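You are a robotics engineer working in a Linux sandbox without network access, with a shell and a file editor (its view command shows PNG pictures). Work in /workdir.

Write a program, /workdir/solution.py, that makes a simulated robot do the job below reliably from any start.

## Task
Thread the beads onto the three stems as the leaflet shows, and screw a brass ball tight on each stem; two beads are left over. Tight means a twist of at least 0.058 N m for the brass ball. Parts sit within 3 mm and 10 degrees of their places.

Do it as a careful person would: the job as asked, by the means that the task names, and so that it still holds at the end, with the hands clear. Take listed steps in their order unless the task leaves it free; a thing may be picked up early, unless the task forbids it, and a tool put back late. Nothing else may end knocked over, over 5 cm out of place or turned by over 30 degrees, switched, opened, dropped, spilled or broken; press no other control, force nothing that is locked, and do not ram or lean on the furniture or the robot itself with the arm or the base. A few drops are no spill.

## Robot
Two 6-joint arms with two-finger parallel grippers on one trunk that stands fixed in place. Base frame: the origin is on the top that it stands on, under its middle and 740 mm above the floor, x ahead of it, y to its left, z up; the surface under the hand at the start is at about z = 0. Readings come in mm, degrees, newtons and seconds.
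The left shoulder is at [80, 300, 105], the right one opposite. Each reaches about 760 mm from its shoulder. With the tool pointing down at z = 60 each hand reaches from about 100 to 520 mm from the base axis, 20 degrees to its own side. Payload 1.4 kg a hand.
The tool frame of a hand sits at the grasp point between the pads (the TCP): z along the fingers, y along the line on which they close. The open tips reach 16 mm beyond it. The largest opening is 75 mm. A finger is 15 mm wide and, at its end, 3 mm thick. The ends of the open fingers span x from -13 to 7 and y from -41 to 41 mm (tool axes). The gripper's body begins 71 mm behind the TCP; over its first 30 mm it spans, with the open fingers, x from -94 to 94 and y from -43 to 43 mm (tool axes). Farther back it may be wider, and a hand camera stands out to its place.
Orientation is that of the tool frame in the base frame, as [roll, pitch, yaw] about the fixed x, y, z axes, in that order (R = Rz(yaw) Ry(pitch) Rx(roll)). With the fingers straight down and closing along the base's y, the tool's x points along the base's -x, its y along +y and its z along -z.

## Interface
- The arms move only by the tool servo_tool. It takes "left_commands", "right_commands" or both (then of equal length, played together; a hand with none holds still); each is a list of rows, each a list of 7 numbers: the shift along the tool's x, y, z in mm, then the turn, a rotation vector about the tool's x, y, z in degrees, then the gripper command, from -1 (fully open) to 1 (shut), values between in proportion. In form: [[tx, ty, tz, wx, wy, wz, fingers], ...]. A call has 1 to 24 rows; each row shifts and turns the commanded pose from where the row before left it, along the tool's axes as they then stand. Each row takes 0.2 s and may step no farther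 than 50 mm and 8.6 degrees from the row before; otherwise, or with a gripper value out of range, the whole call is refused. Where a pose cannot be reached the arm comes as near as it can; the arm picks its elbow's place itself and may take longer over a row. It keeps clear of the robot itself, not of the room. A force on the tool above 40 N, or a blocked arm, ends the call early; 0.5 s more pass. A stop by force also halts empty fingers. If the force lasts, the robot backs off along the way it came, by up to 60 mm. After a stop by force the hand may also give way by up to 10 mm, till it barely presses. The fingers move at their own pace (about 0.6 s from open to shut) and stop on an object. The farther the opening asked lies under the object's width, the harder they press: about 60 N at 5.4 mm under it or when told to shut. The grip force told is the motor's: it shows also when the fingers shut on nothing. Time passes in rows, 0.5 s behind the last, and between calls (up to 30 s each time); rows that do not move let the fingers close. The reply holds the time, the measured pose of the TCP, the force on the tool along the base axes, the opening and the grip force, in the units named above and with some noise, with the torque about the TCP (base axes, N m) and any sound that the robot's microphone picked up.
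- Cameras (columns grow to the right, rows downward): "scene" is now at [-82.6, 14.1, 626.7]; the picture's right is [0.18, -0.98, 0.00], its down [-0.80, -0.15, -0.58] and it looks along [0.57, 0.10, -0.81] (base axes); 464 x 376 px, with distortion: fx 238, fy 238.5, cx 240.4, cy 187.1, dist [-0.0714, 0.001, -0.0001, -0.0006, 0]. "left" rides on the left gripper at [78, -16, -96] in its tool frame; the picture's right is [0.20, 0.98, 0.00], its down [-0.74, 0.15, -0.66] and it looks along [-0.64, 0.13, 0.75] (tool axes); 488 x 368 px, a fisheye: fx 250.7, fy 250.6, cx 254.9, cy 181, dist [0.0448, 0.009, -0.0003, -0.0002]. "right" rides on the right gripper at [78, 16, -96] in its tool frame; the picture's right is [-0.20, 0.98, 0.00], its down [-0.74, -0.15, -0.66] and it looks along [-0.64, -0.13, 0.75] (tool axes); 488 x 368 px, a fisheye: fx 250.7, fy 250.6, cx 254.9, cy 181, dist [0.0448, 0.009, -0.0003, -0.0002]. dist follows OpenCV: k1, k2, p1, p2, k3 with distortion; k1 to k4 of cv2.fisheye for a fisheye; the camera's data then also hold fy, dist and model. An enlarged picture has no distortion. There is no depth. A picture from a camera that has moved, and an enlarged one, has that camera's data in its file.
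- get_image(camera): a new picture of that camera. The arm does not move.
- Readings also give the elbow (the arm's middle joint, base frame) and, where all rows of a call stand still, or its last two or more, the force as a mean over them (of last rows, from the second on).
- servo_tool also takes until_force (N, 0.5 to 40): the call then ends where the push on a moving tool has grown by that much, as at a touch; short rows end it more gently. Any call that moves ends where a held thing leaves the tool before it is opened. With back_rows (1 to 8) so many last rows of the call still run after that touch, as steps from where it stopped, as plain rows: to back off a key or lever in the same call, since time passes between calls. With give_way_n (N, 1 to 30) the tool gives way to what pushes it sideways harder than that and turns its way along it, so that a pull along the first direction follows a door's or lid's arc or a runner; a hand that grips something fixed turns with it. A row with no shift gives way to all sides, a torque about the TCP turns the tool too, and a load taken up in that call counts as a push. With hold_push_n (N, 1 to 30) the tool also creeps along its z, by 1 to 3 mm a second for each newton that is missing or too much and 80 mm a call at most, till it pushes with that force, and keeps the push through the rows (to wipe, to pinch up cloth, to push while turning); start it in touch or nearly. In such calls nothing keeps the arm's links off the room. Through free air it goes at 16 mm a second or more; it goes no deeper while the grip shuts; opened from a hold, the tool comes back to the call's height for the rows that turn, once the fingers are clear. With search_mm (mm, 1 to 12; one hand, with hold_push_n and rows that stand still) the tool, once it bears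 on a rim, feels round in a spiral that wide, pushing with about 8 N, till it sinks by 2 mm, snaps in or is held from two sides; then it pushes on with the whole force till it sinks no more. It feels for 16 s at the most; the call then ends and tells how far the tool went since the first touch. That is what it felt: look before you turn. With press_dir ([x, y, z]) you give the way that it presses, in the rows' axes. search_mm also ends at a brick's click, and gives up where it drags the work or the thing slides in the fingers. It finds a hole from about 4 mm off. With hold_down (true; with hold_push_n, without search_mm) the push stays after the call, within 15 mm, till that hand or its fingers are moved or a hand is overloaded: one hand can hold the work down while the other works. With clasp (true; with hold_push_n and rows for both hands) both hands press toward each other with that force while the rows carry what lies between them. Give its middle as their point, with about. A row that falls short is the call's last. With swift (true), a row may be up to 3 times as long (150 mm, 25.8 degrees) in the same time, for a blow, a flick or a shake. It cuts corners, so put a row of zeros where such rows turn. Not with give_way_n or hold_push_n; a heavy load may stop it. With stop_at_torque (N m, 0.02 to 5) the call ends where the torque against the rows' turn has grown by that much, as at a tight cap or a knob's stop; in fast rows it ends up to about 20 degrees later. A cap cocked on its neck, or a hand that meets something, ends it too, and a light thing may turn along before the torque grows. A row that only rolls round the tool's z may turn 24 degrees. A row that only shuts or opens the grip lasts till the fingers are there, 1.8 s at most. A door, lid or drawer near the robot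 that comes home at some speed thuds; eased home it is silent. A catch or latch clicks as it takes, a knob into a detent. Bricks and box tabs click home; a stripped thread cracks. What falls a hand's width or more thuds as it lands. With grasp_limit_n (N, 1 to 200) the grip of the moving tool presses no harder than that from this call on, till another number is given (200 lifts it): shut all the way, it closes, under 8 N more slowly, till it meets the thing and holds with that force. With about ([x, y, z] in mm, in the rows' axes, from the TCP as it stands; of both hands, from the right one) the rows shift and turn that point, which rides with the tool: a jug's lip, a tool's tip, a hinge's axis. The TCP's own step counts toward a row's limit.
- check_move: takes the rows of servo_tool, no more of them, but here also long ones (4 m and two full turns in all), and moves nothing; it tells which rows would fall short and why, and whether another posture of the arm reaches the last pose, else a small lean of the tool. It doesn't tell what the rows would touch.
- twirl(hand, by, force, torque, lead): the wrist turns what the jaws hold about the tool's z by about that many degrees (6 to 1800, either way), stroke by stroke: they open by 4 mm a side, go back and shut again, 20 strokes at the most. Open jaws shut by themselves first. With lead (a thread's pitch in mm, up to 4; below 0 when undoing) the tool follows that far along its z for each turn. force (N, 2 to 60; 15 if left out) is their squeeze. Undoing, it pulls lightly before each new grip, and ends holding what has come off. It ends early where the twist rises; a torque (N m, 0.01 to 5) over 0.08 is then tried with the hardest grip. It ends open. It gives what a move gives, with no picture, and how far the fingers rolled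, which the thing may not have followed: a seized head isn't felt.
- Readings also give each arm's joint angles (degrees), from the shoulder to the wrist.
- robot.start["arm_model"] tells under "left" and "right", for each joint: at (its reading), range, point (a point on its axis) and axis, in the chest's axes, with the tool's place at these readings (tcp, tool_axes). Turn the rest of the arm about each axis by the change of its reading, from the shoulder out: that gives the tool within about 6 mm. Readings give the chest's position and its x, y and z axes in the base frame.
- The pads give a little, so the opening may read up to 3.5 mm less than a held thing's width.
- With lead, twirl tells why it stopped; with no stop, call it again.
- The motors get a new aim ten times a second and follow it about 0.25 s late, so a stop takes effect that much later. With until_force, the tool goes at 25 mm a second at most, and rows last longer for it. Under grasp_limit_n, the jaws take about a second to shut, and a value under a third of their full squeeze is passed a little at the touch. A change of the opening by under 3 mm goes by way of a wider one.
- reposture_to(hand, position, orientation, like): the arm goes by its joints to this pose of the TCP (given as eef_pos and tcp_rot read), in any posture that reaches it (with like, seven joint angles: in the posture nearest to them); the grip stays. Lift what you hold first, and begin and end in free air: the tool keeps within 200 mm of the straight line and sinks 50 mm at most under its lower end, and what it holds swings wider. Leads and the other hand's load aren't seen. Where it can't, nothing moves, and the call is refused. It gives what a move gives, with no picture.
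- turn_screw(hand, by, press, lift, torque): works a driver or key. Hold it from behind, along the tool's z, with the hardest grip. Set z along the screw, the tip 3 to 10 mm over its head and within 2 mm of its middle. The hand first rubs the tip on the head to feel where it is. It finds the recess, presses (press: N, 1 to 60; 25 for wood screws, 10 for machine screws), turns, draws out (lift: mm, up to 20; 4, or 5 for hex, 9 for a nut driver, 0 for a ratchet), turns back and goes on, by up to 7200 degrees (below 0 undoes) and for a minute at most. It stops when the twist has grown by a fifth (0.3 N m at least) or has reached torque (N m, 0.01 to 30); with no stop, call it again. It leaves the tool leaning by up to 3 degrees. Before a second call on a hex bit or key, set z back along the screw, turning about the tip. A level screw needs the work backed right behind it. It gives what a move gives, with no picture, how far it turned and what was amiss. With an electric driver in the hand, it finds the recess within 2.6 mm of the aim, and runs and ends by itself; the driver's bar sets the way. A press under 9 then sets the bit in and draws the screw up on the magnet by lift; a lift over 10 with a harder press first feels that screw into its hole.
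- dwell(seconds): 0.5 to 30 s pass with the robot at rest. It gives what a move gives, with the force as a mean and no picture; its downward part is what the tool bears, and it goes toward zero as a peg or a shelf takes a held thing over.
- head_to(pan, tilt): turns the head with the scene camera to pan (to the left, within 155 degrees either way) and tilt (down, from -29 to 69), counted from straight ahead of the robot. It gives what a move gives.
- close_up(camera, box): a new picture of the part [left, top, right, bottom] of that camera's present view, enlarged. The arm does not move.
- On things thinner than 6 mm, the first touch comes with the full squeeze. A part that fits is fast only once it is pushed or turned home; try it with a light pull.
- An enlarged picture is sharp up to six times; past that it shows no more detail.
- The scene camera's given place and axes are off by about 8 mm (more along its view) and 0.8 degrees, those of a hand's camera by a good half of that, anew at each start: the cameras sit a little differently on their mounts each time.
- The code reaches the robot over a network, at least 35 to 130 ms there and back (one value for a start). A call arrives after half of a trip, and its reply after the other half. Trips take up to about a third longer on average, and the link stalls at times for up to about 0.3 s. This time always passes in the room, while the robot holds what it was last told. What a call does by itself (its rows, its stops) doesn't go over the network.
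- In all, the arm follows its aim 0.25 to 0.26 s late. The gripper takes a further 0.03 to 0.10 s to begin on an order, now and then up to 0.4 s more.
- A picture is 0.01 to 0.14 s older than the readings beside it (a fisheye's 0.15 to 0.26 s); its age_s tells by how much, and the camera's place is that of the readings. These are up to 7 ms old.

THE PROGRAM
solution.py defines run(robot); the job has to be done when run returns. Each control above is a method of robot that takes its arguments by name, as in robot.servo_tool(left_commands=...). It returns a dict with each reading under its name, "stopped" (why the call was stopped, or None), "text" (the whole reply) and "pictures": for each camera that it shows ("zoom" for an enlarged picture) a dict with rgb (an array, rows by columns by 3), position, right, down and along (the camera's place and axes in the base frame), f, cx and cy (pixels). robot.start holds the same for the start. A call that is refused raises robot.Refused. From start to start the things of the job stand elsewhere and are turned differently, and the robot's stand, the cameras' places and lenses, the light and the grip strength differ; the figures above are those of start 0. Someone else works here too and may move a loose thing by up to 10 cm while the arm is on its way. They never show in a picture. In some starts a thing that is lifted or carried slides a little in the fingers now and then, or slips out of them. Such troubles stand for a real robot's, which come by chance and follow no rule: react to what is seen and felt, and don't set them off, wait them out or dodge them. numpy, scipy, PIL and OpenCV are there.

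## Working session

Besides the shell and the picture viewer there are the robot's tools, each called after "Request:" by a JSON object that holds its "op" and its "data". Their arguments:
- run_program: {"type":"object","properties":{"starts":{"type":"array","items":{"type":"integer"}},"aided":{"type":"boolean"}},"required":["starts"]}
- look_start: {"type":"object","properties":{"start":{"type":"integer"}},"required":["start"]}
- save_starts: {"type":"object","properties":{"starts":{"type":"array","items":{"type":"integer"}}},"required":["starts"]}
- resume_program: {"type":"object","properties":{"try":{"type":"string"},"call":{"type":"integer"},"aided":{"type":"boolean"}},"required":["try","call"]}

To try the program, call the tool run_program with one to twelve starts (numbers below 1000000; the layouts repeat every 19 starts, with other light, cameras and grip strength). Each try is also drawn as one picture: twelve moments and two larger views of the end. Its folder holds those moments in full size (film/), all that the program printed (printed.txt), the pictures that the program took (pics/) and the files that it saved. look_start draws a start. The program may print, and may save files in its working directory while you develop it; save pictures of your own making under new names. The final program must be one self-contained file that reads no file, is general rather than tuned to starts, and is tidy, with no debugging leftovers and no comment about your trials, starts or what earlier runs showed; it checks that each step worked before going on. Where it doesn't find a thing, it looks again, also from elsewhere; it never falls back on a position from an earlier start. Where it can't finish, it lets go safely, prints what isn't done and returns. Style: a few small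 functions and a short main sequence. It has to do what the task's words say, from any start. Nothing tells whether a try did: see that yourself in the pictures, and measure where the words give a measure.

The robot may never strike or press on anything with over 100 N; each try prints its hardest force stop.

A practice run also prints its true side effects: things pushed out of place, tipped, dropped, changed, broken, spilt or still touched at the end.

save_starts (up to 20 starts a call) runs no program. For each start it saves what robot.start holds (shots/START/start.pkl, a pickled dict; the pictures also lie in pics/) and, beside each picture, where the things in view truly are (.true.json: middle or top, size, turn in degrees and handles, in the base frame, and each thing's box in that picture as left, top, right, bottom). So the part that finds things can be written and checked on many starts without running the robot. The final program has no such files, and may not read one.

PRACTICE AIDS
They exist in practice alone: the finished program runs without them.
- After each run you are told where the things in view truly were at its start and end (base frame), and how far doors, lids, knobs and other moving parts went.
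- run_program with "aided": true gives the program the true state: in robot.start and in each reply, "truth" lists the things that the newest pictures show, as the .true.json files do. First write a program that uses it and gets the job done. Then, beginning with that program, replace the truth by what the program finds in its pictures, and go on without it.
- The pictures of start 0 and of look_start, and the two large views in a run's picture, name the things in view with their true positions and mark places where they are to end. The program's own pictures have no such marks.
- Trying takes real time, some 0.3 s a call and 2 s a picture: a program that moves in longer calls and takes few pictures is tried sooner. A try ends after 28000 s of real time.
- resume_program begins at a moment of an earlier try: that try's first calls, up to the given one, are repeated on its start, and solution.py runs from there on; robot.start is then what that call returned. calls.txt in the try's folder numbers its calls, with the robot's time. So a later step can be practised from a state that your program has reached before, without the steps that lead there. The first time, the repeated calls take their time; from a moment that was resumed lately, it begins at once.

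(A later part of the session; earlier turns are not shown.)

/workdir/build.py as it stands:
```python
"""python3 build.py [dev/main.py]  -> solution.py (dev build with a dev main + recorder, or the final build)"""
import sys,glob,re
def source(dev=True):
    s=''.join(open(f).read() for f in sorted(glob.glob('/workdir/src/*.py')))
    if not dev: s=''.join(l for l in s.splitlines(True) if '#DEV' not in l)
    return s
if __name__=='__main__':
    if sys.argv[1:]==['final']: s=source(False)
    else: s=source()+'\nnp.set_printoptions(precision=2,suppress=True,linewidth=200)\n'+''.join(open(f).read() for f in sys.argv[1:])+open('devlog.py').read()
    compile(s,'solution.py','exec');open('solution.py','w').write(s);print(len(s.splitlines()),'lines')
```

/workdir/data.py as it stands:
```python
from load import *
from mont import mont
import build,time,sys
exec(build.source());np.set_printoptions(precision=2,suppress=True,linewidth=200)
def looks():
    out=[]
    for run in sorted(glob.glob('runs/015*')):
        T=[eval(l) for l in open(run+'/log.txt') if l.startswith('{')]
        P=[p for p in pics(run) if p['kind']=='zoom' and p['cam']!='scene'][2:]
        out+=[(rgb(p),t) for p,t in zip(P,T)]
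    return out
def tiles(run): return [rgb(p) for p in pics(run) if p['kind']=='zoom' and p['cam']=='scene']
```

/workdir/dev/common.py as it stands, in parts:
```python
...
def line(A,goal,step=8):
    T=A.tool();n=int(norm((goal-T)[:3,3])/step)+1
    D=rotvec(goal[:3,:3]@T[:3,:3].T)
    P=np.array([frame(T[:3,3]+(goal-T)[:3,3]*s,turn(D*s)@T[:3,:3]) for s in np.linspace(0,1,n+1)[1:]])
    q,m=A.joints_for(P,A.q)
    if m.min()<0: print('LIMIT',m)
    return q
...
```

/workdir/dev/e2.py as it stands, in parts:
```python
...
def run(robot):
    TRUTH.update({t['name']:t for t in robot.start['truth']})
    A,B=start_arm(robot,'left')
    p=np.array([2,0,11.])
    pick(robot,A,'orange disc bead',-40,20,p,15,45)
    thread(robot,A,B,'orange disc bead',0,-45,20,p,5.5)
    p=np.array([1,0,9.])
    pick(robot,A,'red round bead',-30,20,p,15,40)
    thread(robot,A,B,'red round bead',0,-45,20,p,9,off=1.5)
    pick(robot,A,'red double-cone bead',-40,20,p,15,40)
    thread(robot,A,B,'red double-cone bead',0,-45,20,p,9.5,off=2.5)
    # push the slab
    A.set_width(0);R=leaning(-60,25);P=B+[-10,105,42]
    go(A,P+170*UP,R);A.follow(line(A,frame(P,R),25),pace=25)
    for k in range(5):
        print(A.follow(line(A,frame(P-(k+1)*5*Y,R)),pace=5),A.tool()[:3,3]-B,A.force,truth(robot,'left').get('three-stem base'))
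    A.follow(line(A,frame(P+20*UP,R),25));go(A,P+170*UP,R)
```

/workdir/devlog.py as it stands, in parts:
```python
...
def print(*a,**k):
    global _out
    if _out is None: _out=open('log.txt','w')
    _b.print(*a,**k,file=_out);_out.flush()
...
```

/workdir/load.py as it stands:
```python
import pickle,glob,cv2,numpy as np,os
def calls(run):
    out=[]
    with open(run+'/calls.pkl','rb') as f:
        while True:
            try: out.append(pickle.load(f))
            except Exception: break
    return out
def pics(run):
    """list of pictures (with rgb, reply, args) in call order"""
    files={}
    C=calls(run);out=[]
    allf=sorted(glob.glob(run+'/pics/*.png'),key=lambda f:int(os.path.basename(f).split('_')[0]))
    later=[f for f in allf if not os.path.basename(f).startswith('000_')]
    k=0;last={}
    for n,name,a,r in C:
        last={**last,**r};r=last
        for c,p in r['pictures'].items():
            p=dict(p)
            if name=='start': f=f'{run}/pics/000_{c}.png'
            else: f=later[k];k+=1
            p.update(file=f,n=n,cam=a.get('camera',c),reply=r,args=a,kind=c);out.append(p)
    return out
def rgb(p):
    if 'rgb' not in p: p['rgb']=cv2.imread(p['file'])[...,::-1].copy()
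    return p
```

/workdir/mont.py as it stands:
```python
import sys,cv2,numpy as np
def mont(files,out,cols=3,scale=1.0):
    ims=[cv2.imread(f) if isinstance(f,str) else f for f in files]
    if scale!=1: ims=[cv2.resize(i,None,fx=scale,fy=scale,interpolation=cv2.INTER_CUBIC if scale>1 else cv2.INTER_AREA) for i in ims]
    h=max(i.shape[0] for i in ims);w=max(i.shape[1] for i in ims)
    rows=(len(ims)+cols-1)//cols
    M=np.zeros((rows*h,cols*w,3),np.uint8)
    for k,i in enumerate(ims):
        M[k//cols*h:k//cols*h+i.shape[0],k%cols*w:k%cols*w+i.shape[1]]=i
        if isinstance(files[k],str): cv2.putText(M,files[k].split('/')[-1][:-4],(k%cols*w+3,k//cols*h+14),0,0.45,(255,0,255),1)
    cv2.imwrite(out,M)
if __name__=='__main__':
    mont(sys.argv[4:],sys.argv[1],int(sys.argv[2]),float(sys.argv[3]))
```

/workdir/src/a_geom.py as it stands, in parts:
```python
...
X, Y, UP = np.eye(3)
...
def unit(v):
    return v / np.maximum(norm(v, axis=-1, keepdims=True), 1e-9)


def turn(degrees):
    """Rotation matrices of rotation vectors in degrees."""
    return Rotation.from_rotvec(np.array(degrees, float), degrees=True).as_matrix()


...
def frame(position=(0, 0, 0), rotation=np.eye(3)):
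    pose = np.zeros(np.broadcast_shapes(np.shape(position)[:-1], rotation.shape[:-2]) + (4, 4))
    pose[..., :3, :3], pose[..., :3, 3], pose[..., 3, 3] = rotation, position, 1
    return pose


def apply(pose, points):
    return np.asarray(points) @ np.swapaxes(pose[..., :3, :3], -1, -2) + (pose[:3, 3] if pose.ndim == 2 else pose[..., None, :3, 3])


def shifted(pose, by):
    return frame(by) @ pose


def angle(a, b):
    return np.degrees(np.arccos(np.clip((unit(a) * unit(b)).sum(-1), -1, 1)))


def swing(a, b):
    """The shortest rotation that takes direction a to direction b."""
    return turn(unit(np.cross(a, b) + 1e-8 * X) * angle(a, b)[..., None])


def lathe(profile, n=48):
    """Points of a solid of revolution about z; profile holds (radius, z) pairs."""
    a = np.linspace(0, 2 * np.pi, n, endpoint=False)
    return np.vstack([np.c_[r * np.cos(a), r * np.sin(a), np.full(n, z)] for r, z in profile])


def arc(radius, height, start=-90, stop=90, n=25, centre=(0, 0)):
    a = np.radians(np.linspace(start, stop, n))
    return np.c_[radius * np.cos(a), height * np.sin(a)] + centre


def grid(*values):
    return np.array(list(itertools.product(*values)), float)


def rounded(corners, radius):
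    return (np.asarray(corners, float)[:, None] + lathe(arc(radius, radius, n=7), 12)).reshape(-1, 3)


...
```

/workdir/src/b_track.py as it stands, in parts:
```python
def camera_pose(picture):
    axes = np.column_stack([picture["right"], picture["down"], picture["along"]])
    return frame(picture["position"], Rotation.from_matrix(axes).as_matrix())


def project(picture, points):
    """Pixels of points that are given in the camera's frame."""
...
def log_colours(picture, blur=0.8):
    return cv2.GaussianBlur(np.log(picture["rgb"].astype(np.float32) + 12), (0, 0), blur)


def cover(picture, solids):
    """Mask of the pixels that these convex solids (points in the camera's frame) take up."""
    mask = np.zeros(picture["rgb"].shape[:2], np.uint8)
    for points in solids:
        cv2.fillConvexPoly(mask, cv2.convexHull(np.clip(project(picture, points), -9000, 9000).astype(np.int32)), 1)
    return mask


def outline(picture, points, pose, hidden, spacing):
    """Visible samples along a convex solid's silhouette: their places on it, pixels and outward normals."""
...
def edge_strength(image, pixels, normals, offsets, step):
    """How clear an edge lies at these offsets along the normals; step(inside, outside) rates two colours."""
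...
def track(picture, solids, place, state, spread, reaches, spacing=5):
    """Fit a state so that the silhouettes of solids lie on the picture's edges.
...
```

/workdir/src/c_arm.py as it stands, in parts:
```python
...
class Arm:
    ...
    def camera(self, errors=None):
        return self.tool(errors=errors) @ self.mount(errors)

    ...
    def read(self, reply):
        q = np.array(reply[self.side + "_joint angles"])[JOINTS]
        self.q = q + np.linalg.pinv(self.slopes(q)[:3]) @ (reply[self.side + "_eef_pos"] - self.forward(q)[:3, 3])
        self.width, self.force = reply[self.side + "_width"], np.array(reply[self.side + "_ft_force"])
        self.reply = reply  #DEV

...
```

View /workdir/v/a.png

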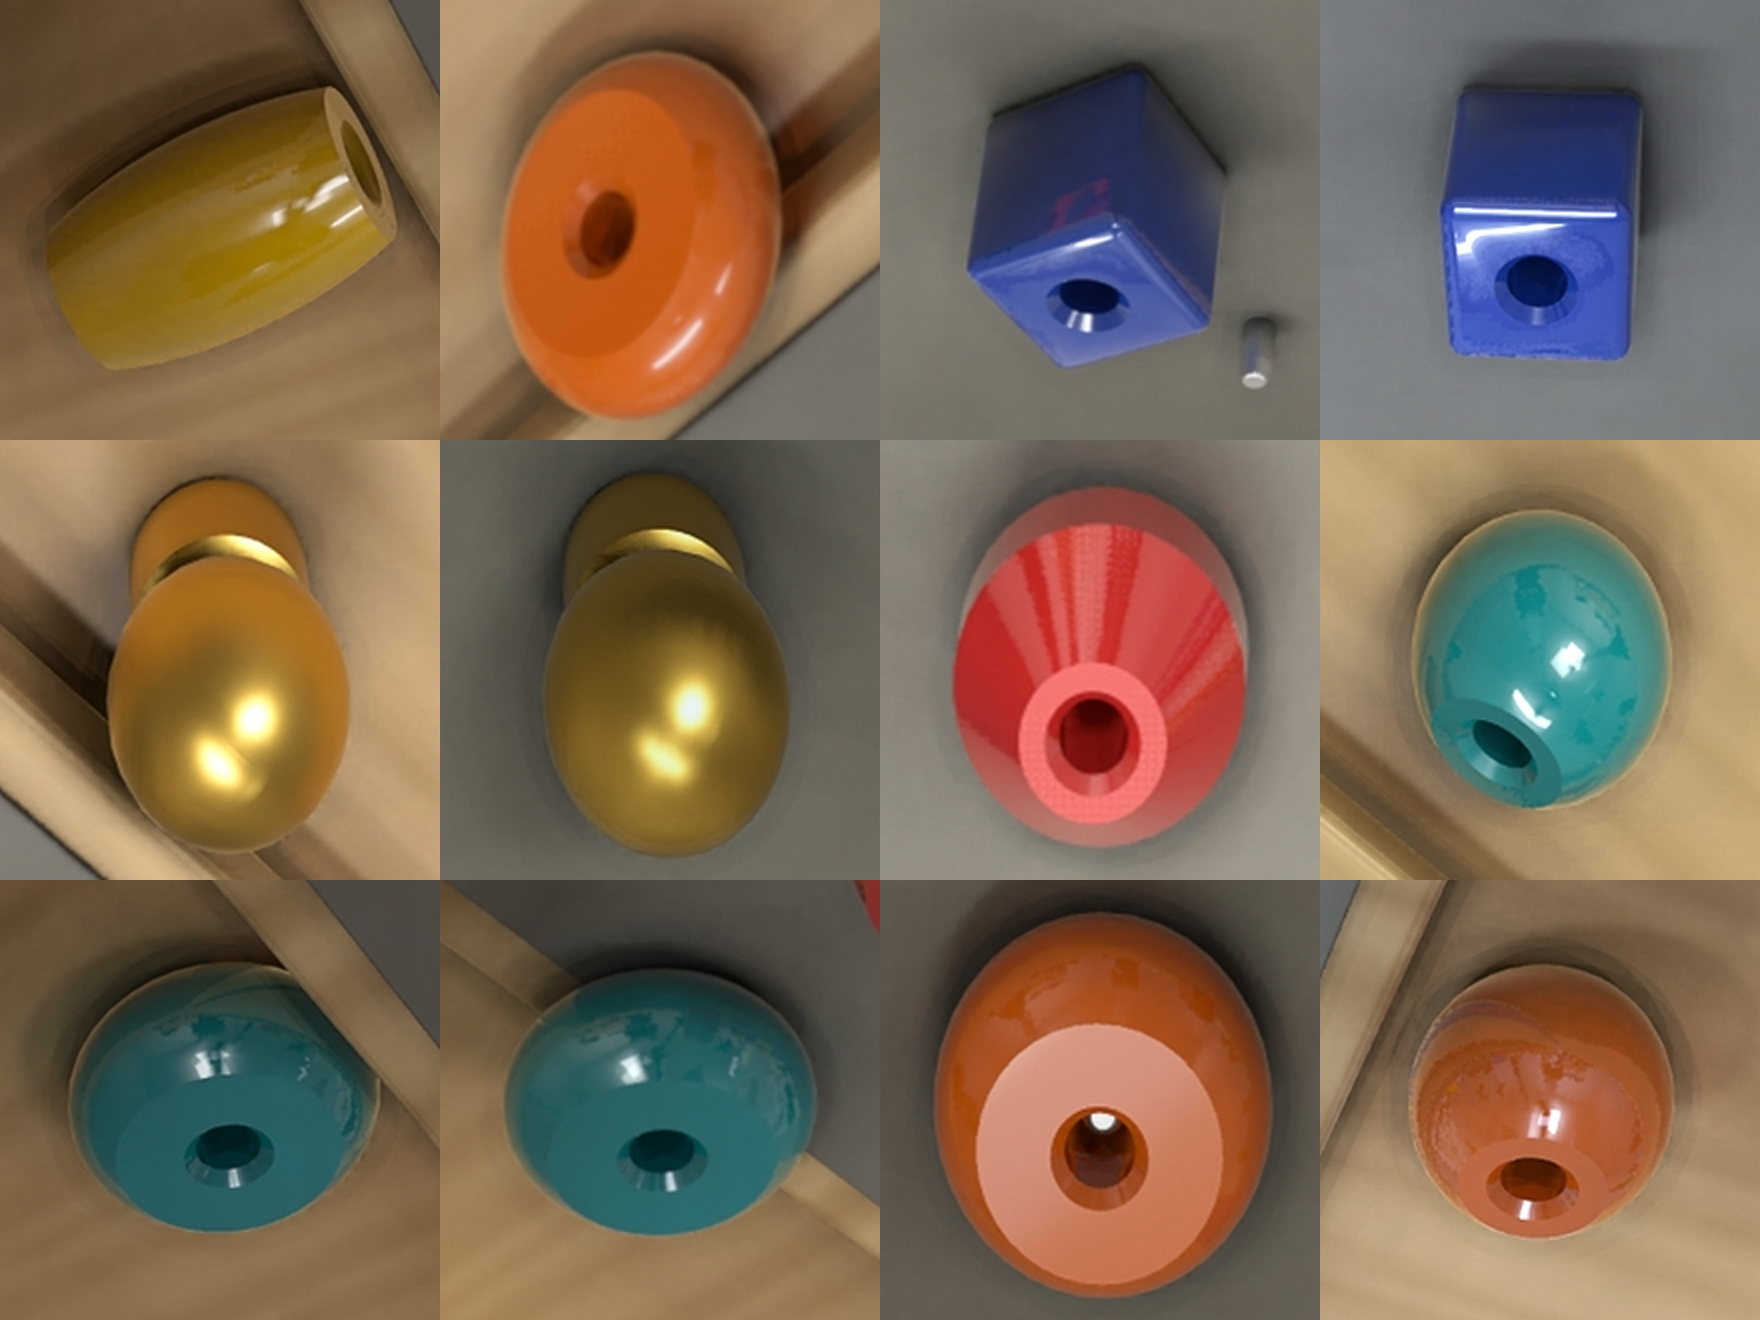

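```bash
cd /workdir && cp src/e_things.py dev/e_things_old.py && cat > src/e_things.py <<'EOF'


# ---------------------------------------------------------------- beads and balls

def bulge(radius, height, face, n=11):
    """Profile of a bead whose side is an ellipse's arc that ends in two flat faces of radius face."""
    reach = np.degrees(np.arccos(face / radius))
    return arc(radius, height / 2 / np.sin(np.radians(reach)), -reach, reach, n)


SOLIDS = {  # convex solids about the point to grip, z along the hole
    "disc": [lathe(bulge(12.5, 11, 8.7))],
    "round": [lathe(bulge(10.5, 18, 5.4, 15))],
    "barrel": [lathe(bulge(8, 25, 5.6, 7))],
    "double-cone": [lathe([(5.2, -9.5), (11, -1.6), (11, 1.6), (5.2, 9.5)])],
    "cube": [rounded(grid(*[(-7, 7)] * 3), 1)],
    "ball": [lathe(arc(9, 9, n=19)), lathe([(6.5, -17), (6.5, -10)])],
}
POINTS = {shape: np.vstack(solids) for shape, solids in SOLIDS.items()}
BOTTOM, TOP = ({shape: side * (side * points[:, 2]).max() for shape, points in POINTS.items()} for side in (-1, 1))
FACE = {"disc": 8.7, "round": 5.4, "barrel": 5.6, "double-cone": 5.2}
BORE, COUNTERSINK = 2.5, 3.6
RINGS = {shape: [(lathe([(FACE[shape], TOP[shape])]), differs)] * (shape in FACE) if shape in FACE else [] for shape in SOLIDS}
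for shape in RINGS:
    if shape != "ball":
        RINGS[shape] += [(lathe([(COUNTERSINK, TOP[shape])]), differs), (lathe([(BORE, TOP[shape] - 1.1)]), darker)]
SHAPES_OF = {"red": ("round", "barrel", "double-cone"), "orange": ("disc", "round"), "blue": ("barrel", "cube"),
             "yellow": ("round", "barrel", "double-cone", "ball"), "teal": ("disc", "round", "barrel", "double-cone"),
             "white": ("disc", "round", "cube")}


class Thing:
    def __init__(self, colour, shape, pose, score):
        self.colour, self.shape, self.pose, self.score = colour, shape, pose, score

    @property
    def centre(self):
        return self.pose[:3, 3]


def resting_turns(shape):
    """Orientations in which a thing may lie, the upright ones first."""
    if shape == "cube":
        return np.array([turn(yaw * UP) @ turn(90 * side) for side in (0 * X, X, Y) for yaw in range(0, 90, 6)])
    tilts = (83,) if shape == "ball" else range(15, 91, 15)
    return np.array([np.eye(3)] + [turn(yaw * UP) @ turn(tilt * Y) for tilt in tilts for yaw in np.arange(0, 360, 12 / np.sin(np.radians(tilt)))])


RESTING = {shape: resting_turns(shape) for shape in SOLIDS}


def colour_masks(picture, scale):
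    """For each colour, the pixels that show it; scale is in pixels a mm."""
    red, green, blue = np.moveaxis(log_colours(picture, max(0.7, 0.2 * scale)), -1, 0)
    u, v = red - green, blue - green
    around = cv2.medianBlur(np.ascontiguousarray(picture["rgb"][..., 2]), min(int(55 * scale), 254) | 1)
    warm = u > 0.42 - 0.1 * np.minimum(v + 0.5, 0)
    return {"blue": v > 0.28, "teal": (u < -0.2) & (v <= 0.28), "red": warm & (v > -0.45 * u), "orange": warm & (v <= -0.45 * u),
            "yellow": ~warm & (v < -0.6), "white": (blue > np.log(around + 12.0) + 0.2) & (np.hypot(u, v + 0.05) < 0.27)}


def patches(mask, scale):
    """Middles of the bead-sized patches in a mask."""
    mask = cv2.morphologyEx(np.uint8(mask), cv2.MORPH_CLOSE, np.ones((int(1.5 * scale) | 1,) * 2))
    cv2.drawContours(mask, cv2.findContours(mask, cv2.RETR_EXTERNAL, cv2.CHAIN_APPROX_NONE)[0], -1, 1, -1)
    depth = cv2.distanceTransform(np.pad(mask, 1), cv2.DIST_L2, 5)[1:-1, 1:-1]
    while depth.max() > 4 * scale:
        middle = np.array(np.unravel_index(depth.argmax(), depth.shape)[::-1], float)
        cv2.circle(depth, middle.astype(int), int(depth.max() + 9 * scale), 0, -1)
        yield middle


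def ray(picture, pixels):
    """Directions, in the camera's frame and of unit depth, of an enlarged picture's pixels."""
    pixels = np.asarray(pixels, float)
    return np.concatenate([(pixels - [picture["cx"], picture["cy"]]) / picture["f"], np.ones_like(pixels[..., :1])], -1)


def on_plane(picture, camera, pixels, height):
    ways = ray(picture, pixels) @ camera[:3, :3].T
    return camera[:3, 3] + ways * (height - camera[2, 3]) / ways[..., 2:]


def features(shape, pose):
    """The outlines that a thing shows in this pose in the camera's frame: its silhouette and the rings of its near face."""
    facing = -pose[:3, 2] @ unit(pose[:3, 3])
    rings = [(ring * [1, 1, np.sign(facing)], step) for ring, step in RINGS[shape] if abs(facing) > 0.2]
    return [(solid, differs) for solid in SOLIDS[shape]] + rings


def masks_for(picture, shape, pose, hidden, count):
    """What hides each outline; the ball's collar also lies behind its sphere."""
    return [hidden, hidden | cover(picture, [apply(pose, SOLIDS[shape][0])])] if shape == "ball" else [hidden] * count


def edge_maps(picture, blur):
    """For each of twelve directions, how clear an edge lies across it at each pixel, from 0 to 1."""
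    slopes = np.stack(np.gradient(log_colours(picture, blur), axis=(1, 0)), -1)
    strength = np.moveaxis(norm(slopes @ np.float32(arc(1, 1, 0, 165, 12).T), axis=2), -1, 0) * blur
    strength = np.maximum(strength - np.roll(strength, 6, axis=0), 0)
    return strength / (strength + 0.03)


def slide(picture, maps, hidden, shape, pose, reach):
    """Slide a thing's outlines over the edge maps; returns the best pose and its score in mm of edge."""
    scale = picture["f"] / pose[2, 3]
    solids = features(shape, pose)
    lines = [outline(picture, solid[0], pose, mask, scale) for solid, mask in zip(solids, masks_for(picture, shape, pose, hidden, len(solids)))]
    pixels, normals = (np.vstack([line[k] for line in lines]) for k in (1, 2))
    direction = np.round(np.degrees(np.arctan2(normals[:, 1], normals[:, 0])) / 15).astype(int) % 12
    scores = (maps[(direction, *np.round(pixels).astype(int).T[::-1])] - 0.25).sum(0)
    best = np.array(np.unravel_index(scores.argmax(), scores.shape)[::-1]) - reach
    return shifted(pose, [*best / scale, 0]), scores.max()


def refine(picture, hidden, shape, pose, sigmas, reaches):
    """Fit a thing's pose (camera frame) to the edges; sigmas are of its shift across and along the view and its turn."""
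    solids = features(shape, pose)
    view = swing(UP, pose[:3, 3])

    def place(state, masks):
        now = frame(pose[:3, 3] + view @ state[:3], turn(state[3:]) @ pose[:3, :3])
        return ([now] * len(solids), masks_for(picture, shape, now, hidden, len(solids))) if masks else [now] * len(solids)
    state, spread, found = track(picture, solids, place, np.zeros(6), np.diag(np.repeat(sigmas, (2, 1, 3)) ** 2.0), reaches, 4)
    return place(state, False)[0], found


def recognise(picture, camera, hidden, colour, centre, turns, ranges=(1,)):
    """What the thing near centre may be, likeliest first; turns holds the orientations to try for each shape."""
    centre = apply(inv(camera), centre)
    scale = picture["f"] / centre[2]
    reach = int(5 * scale)
    maps = np.pad(edge_maps(picture, max(0.7, 0.2 * scale)), [(0, 0), (reach, reach), (reach, reach)])
    maps = np.lib.stride_tricks.sliding_window_view(maps, (2 * reach + 1,) * 2, axis=(1, 2))
    things = []
    for shape in turns:
        tried = [slide(picture, maps, hidden, shape, frame(centre * r, camera[:3, :3].T @ t), reach) for t in turns[shape] for r in ranges]
        for pose, score in sorted(tried, key=lambda t: -t[1])[:2] + [max(tried[:len(ranges)], key=lambda t: t[1])]:
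            pose, found = refine(picture, hidden, shape, pose, (2, 6, 10), (4, 3, 2))
            score = slide(picture, maps[..., reach:reach + 1, reach:reach + 1], hidden, shape, pose, 0)[1]
            things.append(Thing(colour, shape, camera @ pose, score));things[-1].found = found
    return sorted(things, key=lambda thing: -thing.score)
EOF
cat > t_rec.py <<'EOF'
exec(open('data.py').read())
def draw(im,p,C,th,col=(0,255,0)):
    T=inv(C)@th.pose
    for s,_ in features(th.shape,T):
        cv2.polylines(im,[np.int32(cv2.convexHull(np.float32(project(p,apply(T,s))))*16)],True,col,1,cv2.LINE_AA,4)
def first(p,t):
    C=camera_pose(p);c=np.array(t['centre']);cc=apply(inv(C),c);scale=p['f']/cc[2]
    colour=t['name'].split()[0].replace('brass','yellow')
    P=list(patches(colour_masks(p,scale)[colour],scale))
    if not P: return
    m=min(P,key=lambda x:norm(x-project(p,cc)))
    return C,m,recognise(p,C,np.zeros(p['rgb'].shape[:2],np.uint8),colour,on_plane(p,C,m,c[2]+4*('ball' in t['name'])),{s:RESTING[s] for s in SHAPES_OF[colour]},(0.95,1,1.05))
def one(a):
    i,(p,t)=a
    return None if i in (21,22,23,68,55,58) else first(p,t)
if __name__=='__main__':
  from multiprocessing import Pool
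  V=[];t0=time.time();OUT=[];L=looks();cv2.setNumThreads(1)
  for i,((p,t),r) in enumerate(zip(L,Pool(2).map(one,list(enumerate(L))))):
    im=p['rgb'][...,::-1].copy()
    if r is None: continue
    C,e,R=r;th=R[0];tilt=angle(th.pose[:3,2],UP);tt=min(t['tilt'],180-t['tilt']);o=[x for x in R if x.shape!=th.shape][0]
    if th.shape not in t['name'] or abs(min(tilt,180-tilt)-tt)>8 or th.score-o.score<10 or tt: print(i,t['name'],t['tilt'],[(x.shape,round(x.score),round(angle(x.pose[:3,2],UP)),x.found) for x in (th,o)])
    draw(im,p,C,th)
    u=np.clip(e.astype(int),100,388);im=im[u[1]-100:u[1]+100,u[0]-100:u[0]+100].copy();cv2.putText(im,str(i),(3,14),0,.5,(255,255,255),1);V.append(im);OUT.append((i,th.shape,inv(C)@th.pose,th.score,th.found))
  print(time.time()-t0);mont(V,'v/a.png',11,0.8);pickle.dump(OUT,open('first.pkl','wb'))
EOF
OMP_NUM_THREADS=1 python3 t_rec.py
```

```text
0 red round bead 0 [('round', 60, 2, array([0.72, 0.02, 0.8 , 1.  ])), ('double-cone', 54, 10, array([0.63, 0.46, 0.32, 0.77]))]
2 white cube bead 90 [('cube', 37, 90, array([0.57, 0.87, 0.  ])), ('disc', 14, 33, array([0.53]))]
5 yellow double-cone bead 0 [('double-cone', 92, 4, array([0.81, 0.46, 0.48, 0.83])), ('round', 89, 1, array([0.69, 0.53, 0.21, 1.  ]))]
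6 red double-cone bead 0 [('double-cone', 88, 4, array([0.76, 0.49, 0.49, 0.79])), ('round', 83, 2, array([0.57, 0.82, 0.32, 1.  ]))]
7 teal round bead 0 [('round', 68, 2, array([0.84, 0.  , 1.  , 1.  ])), ('disc', 61, 12, array([0.56, 0.4 , 0.34, 0.52]))]
8 brass ball 0 [('ball', 49, 2, array([0.83, 0.65])), ('barrel', 44, 14, array([0.46, 0.32, 0.17, 0.03]))]
13 teal barrel bead 0 [('barrel', 56, 14, array([0.48, 0.44, 0.17, 0.57])), ('disc', 47, 75, array([0.72, 0.47, 0.17, 0.15]))]
27 white round bead 0 [('round', 58, 94, array([1.  , 0.55, 0.14, 0.1 ])), ('disc', 40, 59, array([0.59, 0.22, 0.  , 0.  ]))]
30 white disc bead 0 [('disc', 52, 62, array([1.  , 0.17, 0.  , 0.  ])), ('round', 44, 73, array([0.46, 0.47, 0.22, 0.17]))]
32 white cube bead 90 [('cube', 43, 88, array([0.94, 0.71, 0.59])), ('round', 39, 90, array([0.42, 0.49, 0.64, 0.35]))]
33 yellow double-cone bead 0 [('double-cone', 89, 3, array([0.74, 1.  , 0.53, 1.  ])), ('round', 84, 2, array([0.46, 1.  , 0.74, 1.  ]))]
35 red double-cone bead 0 [('double-cone', 85, 3, array([0.75, 1.  , 0.55, 0.89])), ('round', 76, 2, array([0.58, 1.  , 0.95, 1.  ]))]
36 brass ball 0 [('ball', 50, 2, array([0.95, 0.61])), ('barrel', 44, 14, array([0.51, 0.21, 0.35, 0.13]))]
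41 blue barrel bead 0 [('barrel', 55, 11, array([0.4 , 0.37, 0.45, 0.73])), ('cube', 24, 1, array([0.19, 0.86, 1.  ]))]
43 teal round bead 0 [('round', 67, 3, array([0.88, 0.  , 1.  , 1.  ])), ('barrel', 60, 1, array([0.4 , 0.84, 0.25, 1.  ]))]
48 orange disc bead 52 [('disc', 91, 52, array([0.67, 0.64, 0.76, 0.96])), ('round', 44, 57, array([0.54, 0.55, 0.14, 0.3 ]))]
49 yellow double-cone bead 0 [('double-cone', 81, 2, array([0.76, 0.95, 0.45, 0.89])), ('round', 77, 3, array([0.41, 1.  , 0.51, 0.93]))]
50 red double-cone bead 0 [('double-cone', 81, 2, array([0.72, 0.88, 0.44, 0.67])), ('round', 75, 1, array([0.52, 1.  , 0.24, 0.96]))]
51 yellow barrel bead 87 [('barrel', 67, 88, array([0.82, 0.62, 0.96, 0.  ])), ('round', 38, 92, array([0.4 , 0.61, 0.38, 0.12]))]
57 blue barrel bead 0 [('barrel', 55, 12, array([0.43, 0.35, 0.4 , 0.76])), ('cube', 28, 5, array([0.31, 0.53, 0.33]))]
59 brass ball 0 [('ball', 50, 1, array([0.86, 0.62])), ('double-cone', 48, 78, array([0.44, 0.38, 0.45, 0.  ]))]
63 yellow double-cone bead 0 [('double-cone', 82, 3, array([0.76, 0.96, 0.46, 1.  ])), ('round', 79, 3, array([0.5 , 1.  , 0.69, 1.  ]))]
72 teal round bead 136 [('round', 68, 41, array([0.65, 0.75, 0.9 , 0.6 ])), ('disc', 51, 42, array([0.4 , 0.31, 0.47, 0.  ]))]
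74 brass ball 0 [('ball', 49, 1, array([0.72, 0.56])), ('barrel', 47, 31, array([0.46, 0.32, 0.3 , 0.  ]))]
77 red round bead 0 [('barrel', 78, 1, array([0.47, 1.  , 0.62, 1.  ])), ('round', 75, 2, array([0.5 , 0.29, 0.6 , 0.55]))]
78 brass ball 0 [('ball', 50, 2, array([0.9 , 0.67])), ('barrel', 42, 30, array([0.86, 0.04, 0.36, 0.12]))]
88 red double-cone bead 0 [('double-cone', 82, 5, array([0.72, 1.  , 0.54, 1.  ])), ('round', 74, 1, array([0.57, 1.  , 0.9 , 1.  ]))]
43.105616092681885
```

```bash
cd /workdir && cat > t_prof.py <<'EOF'
exec(open('data.py').read())
from scipy.optimize import least_squares
L=looks();F=pickle.load(open('first.pkl','rb'))
def rings(face,top,sink,bore,depth): return [lathe([(face,top)],96)]*(face>0)+[lathe([(sink,top)],96),lathe([(bore,top-depth)],96)]
def sup(R,H,face,e,n=15):
    z=np.linspace(-1,1,n);r=face+(R-face)*(1-np.abs(z)**e[0])**e[1];return np.c_[r,z*H/2]
MODEL={'round':(lambda x:[lathe(bulge(10.5,2*x[0],x[1],25),96)]+rings(x[1],x[0],*x[2:5]),[9,5.6,3.6,2.5,1.1]),
 'disc':(lambda x:[lathe(bulge(12.5,2*x[0],x[1],25),96)]+rings(x[1],x[0],*x[2:5]),[5.5,8.7,3.6,2.5,1.1]),
 'barrel':(lambda x:[lathe(bulge(8,2*x[0],x[1],25),96)]+rings(x[1],x[0],*x[2:5]),[12.5,5.6,3.6,2.5,1.1]),
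 'double-cone':(lambda x:[lathe([(x[1],-x[0]),(11,-x[5]),(11,x[5]),(x[1],x[0])],96)]+rings(x[1],x[0],*x[2:5]),[9.5,5.2,3.6,2.5,1.1,1.6]),
 'cube':(lambda x:[rounded(grid(*[(x[0]-8,8-x[0])]*3),x[0])]+rings(0,8,*x[1:4]),[1,3.6,2.5,1.1]),
 'ball':(lambda x:[lathe(arc(9,9,n=37),96),lathe([(x[0],-x[1]),(x[0],-x[2])],96)],[6.5,17,10])}
for shape in sys.argv[1:]:
    f,x=MODEL[shape];x=np.array(x,float);n=len(x);D=[]
    for i,s,T,sc,fo in F:
        p,t=L[i]
        if s==shape and shape in t['name'] and (t['tilt']==0 or shape=='barrel') and i not in(27,30,13,41,57,26,10,43):
            C=camera_pose(p)
            if shape!='ball' and T[:3,2]@T[:3,3]>0: T=T@frame(rotation=turn(180*X))
            D.append([p,T,log_colours(p),C[:3,:3].T@UP,t['tilt']])
    for reach in (5,4,3,2,2):
        E=[]
        for p,T,im,up,tilt in D:
            e=[];S=f(x);H=np.zeros(im.shape[:2],np.uint8)
            for k,(s,m) in enumerate(zip(S,masks_for(p,shape,T,H,len(S)))):
                _,u,nn=outline(p,s,T,m,4);off=np.arange(-reach,reach+.01,.1)
                st=edge_strength(im,u,nn,off,darker if k==len(S)-1 and shape!='ball' else differs);pk=st.argmax(1);w=np.minimum(st.max(1)/.05,1)*(pk>0)*(pk<len(off)-1)
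                e.append((((u+nn*off[pk][:,None])*nn).sum(1),nn,w))
            E.append(e)
        def pose(T,v): return frame(T[:3,3]+v[:3],turn(v[3:])@T[:3,:3])
        def res(v):
            S=f(v[:n]);out=[]
            for j,((p,T,im,up,tilt),e) in enumerate(zip(D,E)):
                T=pose(T,v[n+6*j:n+6*j+6])
                out+=[((project(p,apply(T,s))@nn.T).max(0)-d)*w for s,(d,nn,w) in zip(S,e)]+[0.02*v[n+6*j:n+6*j+6],np.cross(T[:3,2],up)*57*0.3*(tilt==0)]
            return np.concatenate(out)
        r=least_squares(res,np.r_[x,np.zeros(6*len(D))],loss='cauchy',f_scale=0.4,max_nfev=6,diff_step=None)
        x=r.x[:n]
        for j,d in enumerate(D): d[1]=pose(d[1],r.x[n+6*j:n+6*j+6])
        print(shape,len(D),reach,x,'med',np.median(np.abs(r.fun)).round(2),'in',(np.abs(r.fun)<0.7).mean().round(2),flush=True)
    V=[]
    for p,T,im,up,tilt in D[:12]:
        c=project(p,T[:3,3]).astype(int).clip(110,378);im=cv2.resize(p['rgb'][c[1]-110:c[1]+110,c[0]-110:c[0]+110,::-1],None,fx=2,fy=2,interpolation=cv2.INTER_CUBIC)
        for s in f(x):
            for u in outline(p,s,T,np.zeros((488,488),np.uint8),6)[1]: cv2.circle(im,np.int32(((u-c+110)*2+.5)*16),14,(0,255,0),-1,cv2.LINE_AA,4)
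        V.append(im)
    mont(V[:4],f'v/prof_{shape}.png',4,1)
EOF
(OMP_NUM_THREADS=1 python3 t_prof.py round ball cube > v/p1.txt &  OMP_NUM_THREADS=1 python3 t_prof.py disc barrel double-cone > v/p2.txt; wait); cat v/p1.txt v/p2.txt; python3 mont.py v/a.png 1 0.8 v/prof_{disc,barrel,double-cone,ball}.png
```

```text
Traceback (most recent call last):
  File "/workdir/t_prof.py", line 24, in <module>
    e=[];S=f(x);H=np.zeros(im.shape[:2],np.uint8)
           ~^^^
  File "/workdir/t_prof.py", line 8, in <lambda>
    'disc':(lambda x:[lathe(bulge(12.5,2*x[0],x[1],25),96)]+rings(x[1],x[0],*x[2:5]),[5.5,8.7,3.6,2.5,1.1]),
                                                            ~~~~~^^^^^^^^^^^^^^^^^^^
  File "/workdir/t_prof.py", line 4, in rings
    def rings(face,top,sink,bore,depth): return [lathe([(face,top)],96)]*(face>0)+[lathe([(sink,top)],96),lathe([(bore,top-depth)],96)]
                                                ~~~~~~~~~~~~~~~~~~~~~~~~^^~~~~~~~
TypeError: can't multiply sequence by non-int of type 'numpy.bool'
Traceback (most recent call last):
  File "/workdir/t_prof.py", line 24, in <module>
    e=[];S=f(x);H=np.zeros(im.shape[:2],np.uint8)
           ~^^^
  File "/workdir/t_prof.py", line 7, in <lambda>
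    MODEL={'round':(lambda x:[lathe(bulge(10.5,2*x[0],x[1],25),96)]+rings(x[1],x[0],*x[2:5]),[9,5.6,3.6,2.5,1.1]),
                                                                    ~~~~~^^^^^^^^^^^^^^^^^^^
  File "/workdir/t_prof.py", line 4, in rings
    def rings(face,top,sink,bore,depth): return [lathe([(face,top)],96)]*(face>0)+[lathe([(sink,top)],96),lathe([(bore,top-depth)],96)]
                                                ~~~~~~~~~~~~~~~~~~~~~~~~^^~~~~~~~
TypeError: can't multiply sequence by non-int of type 'numpy.bool'
[ WARN:0@0.006] global loadsave.cpp:275 findDecoder imread_('v/prof_disc.png'): can't open/read file: check file path/integrity
[ WARN:0@0.006] global loadsave.cpp:275 findDecoder imread_('v/prof_barrel.png'): can't open/read file: check file path/integrity
[ WARN:0@0.006] global loadsave.cpp:275 findDecoder imread_('v/prof_double-cone.png'): can't open/read file: check file path/integrity
[ WARN:0@0.006] global loadsave.cpp:275 findDecoder imread_('v/prof_ball.png'): can't open/read file: check file path/integrity
Traceback (most recent call last):
  File "/workdir/mont.py", line 13, in <module>
    mont(sys.argv[4:],sys.argv[1],int(sys.argv[2]),float(sys.argv[3]))
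    ~~~~^^^^^^^^^^^^^^^^^^^^^^^^^^^^^^^^^^^^^^^^^^^^^^^^^^^^^^^^^^^^^^
  File "/workdir/mont.py", line 4, in mont
    if scale!=1: ims=[cv2.resize(i,None,fx=scale,fy=scale,interpolation=cv2.INTER_CUBIC if scale>1 else cv2.INTER_AREA) for i in ims]
                      ~~~~~~~~~~^^^^^^^^^^^^^^^^^^^^^^^^^^^^^^^^^^^^^^^^^^^^^^^^^^^^^^^^^^^^^^^^^^^^^^^^^^^^^^^^^^^^^^^
cv2.error: OpenCV(4.12.0) /io/opencv/modules/imgproc/src/resize.cpp:4208: error: (-215:Assertion failed) !ssize.empty() in function 'resize'
```

View /workdir/v/a.png

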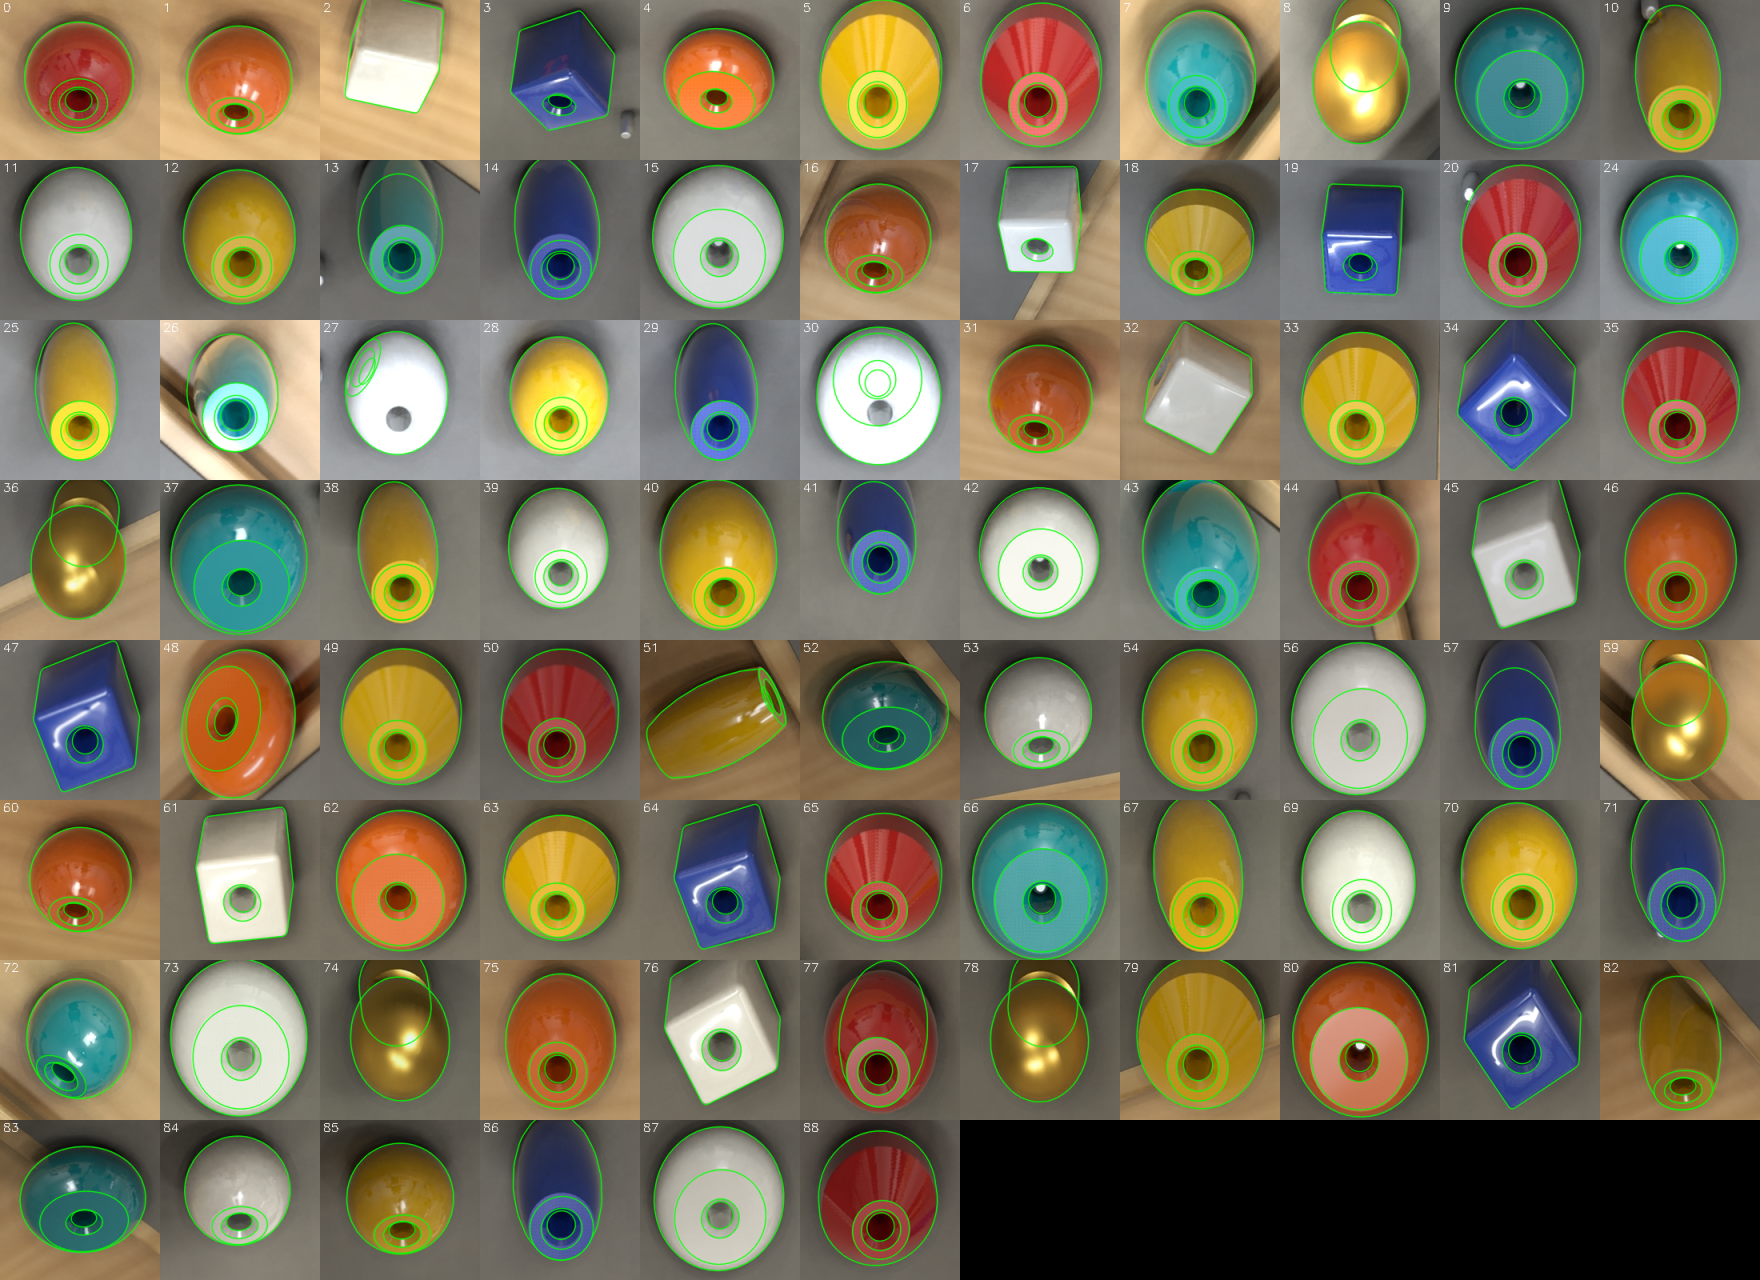

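```bash
cd /workdir && sed -i 's/\*(face>0)/*int(face>0)/' t_prof.py && (OMP_NUM_THREADS=1 python3 t_prof.py round ball cube > v/p1.txt &  OMP_NUM_THREADS=1 python3 t_prof.py disc barrel double-cone > v/p2.txt; wait); cat v/p1.txt v/p2.txt; python3 mont.py v/a.png 1 0.8 v/prof_{disc,barrel,double-cone,ball}.png
```

```text
round 19 5 [8.83 5.83 3.56 2.55 0.98] med 0.25 in 0.8
round 19 4 [8.79 5.86 3.57 2.57 1.02] med 0.15 in 0.86
round 19 3 [8.79 5.86 3.57 2.57 1.02] med 0.14 in 0.87
round 19 2 [8.78 5.85 3.57 2.57 1.02] med 0.13 in 0.91
round 19 2 [8.78 5.85 3.57 2.57 1.02] med 0.12 in 0.91
ball 5 5 [ 6.77 16.25 15.05] med 0.34 in 0.68
ball 5 4 [ 6.77 15.99 12.96] med 0.33 in 0.7
ball 5 3 [ 6.82 16.15  9.31] med 0.31 in 0.71
ball 5 2 [ 6.83 16.18  8.85] med 0.28 in 0.76
ball 5 2 [ 6.83 16.17  8.7 ] med 0.26 in 0.78
cube 10 5 [1.04 3.64 2.59 1.  ] med 0.21 in 0.82
cube 10 4 [1.19 3.64 2.61 1.04] med 0.16 in 0.87
cube 10 3 [1.16 3.64 2.61 1.04] med 0.2 in 0.89
cube 10 2 [1.19 3.64 2.6  1.02] med 0.22 in 0.88
cube 10 2 [1.16 3.64 2.61 1.02] med 0.22 in 0.87
disc 14 5 [5.45 8.94 3.56 2.57 0.94] med 0.26 in 0.81
disc 14 4 [5.5  9.02 3.56 2.58 1.02] med 0.15 in 0.88
disc 14 3 [5.56 9.04 3.57 2.57 1.02] med 0.12 in 0.91
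disc 14 2 [5.56 9.04 3.57 2.57 1.02] med 0.11 in 0.93
disc 14 2 [5.55 9.04 3.57 2.57 1.02] med 0.11 in 0.93
barrel 9 5 [12.42  5.99  3.46  2.47  1.04] med 0.34 in 0.69
barrel 9 4 [12.41  6.02  3.46  2.47  1.02] med 0.31 in 0.73
barrel 9 3 [12.38  6.04  3.46  2.48  1.02] med 0.21 in 0.81
barrel 9 2 [12.46  6.18  3.54  2.54  1.02] med 0.12 in 0.94
barrel 9 2 [12.46  6.19  3.55  2.54  1.02] med 0.11 in 0.94
double-cone 12 5 [9.68 5.3  3.4  2.42 1.   1.6 ] med 0.29 in 0.75
double-cone 12 4 [9.79 5.37 3.46 2.5  1.18 1.94] med 0.22 in 0.84
double-cone 12 3 [9.53 5.52 3.56 2.62 1.22 2.58] med 0.11 in 0.93
double-cone 12 2 [9.52 5.52 3.56 2.57 1.03 2.58] med 0.1 in 0.97
double-cone 12 2 [9.49 5.53 3.56 2.56 1.04 2.6 ] med 0.1 in 0.97
```

View /workdir/v/a.png

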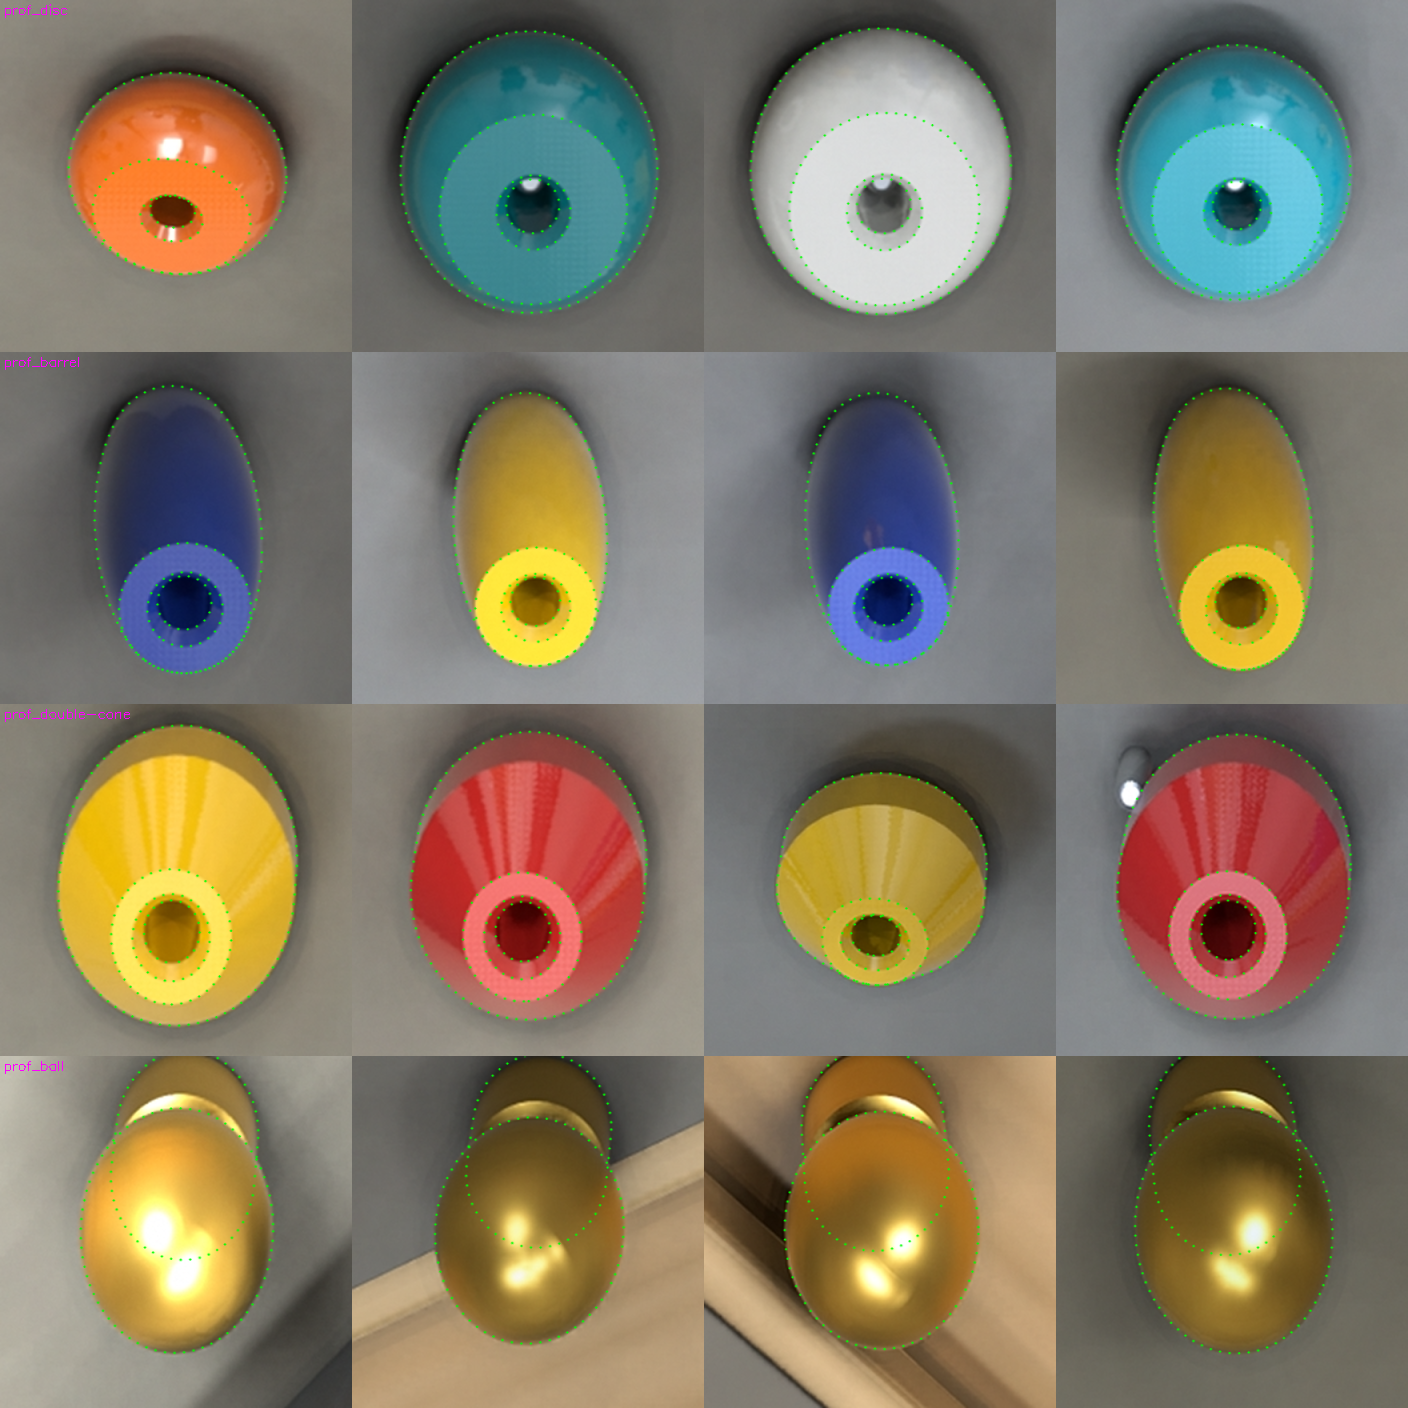

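```bash
cd /workdir && python3 - <<'EOF'
exec(open('data.py').read())
V=[]
for run in ('runs/014_start0','runs/012_start0'):
  for p in pics(run):
    if p['kind']=='zoom' and p['cam']!='scene':
        im=rgb(p)['rgb'][...,::-1].copy();cv2.putText(im,p['file'][5:8]+' '+p['file'].split('/')[-1],(3,24),0,.9,(255,0,255),2);V.append(im)
print(len(V));mont(V,'v/a.png',8,0.42)
EOF
```

```text
55
```

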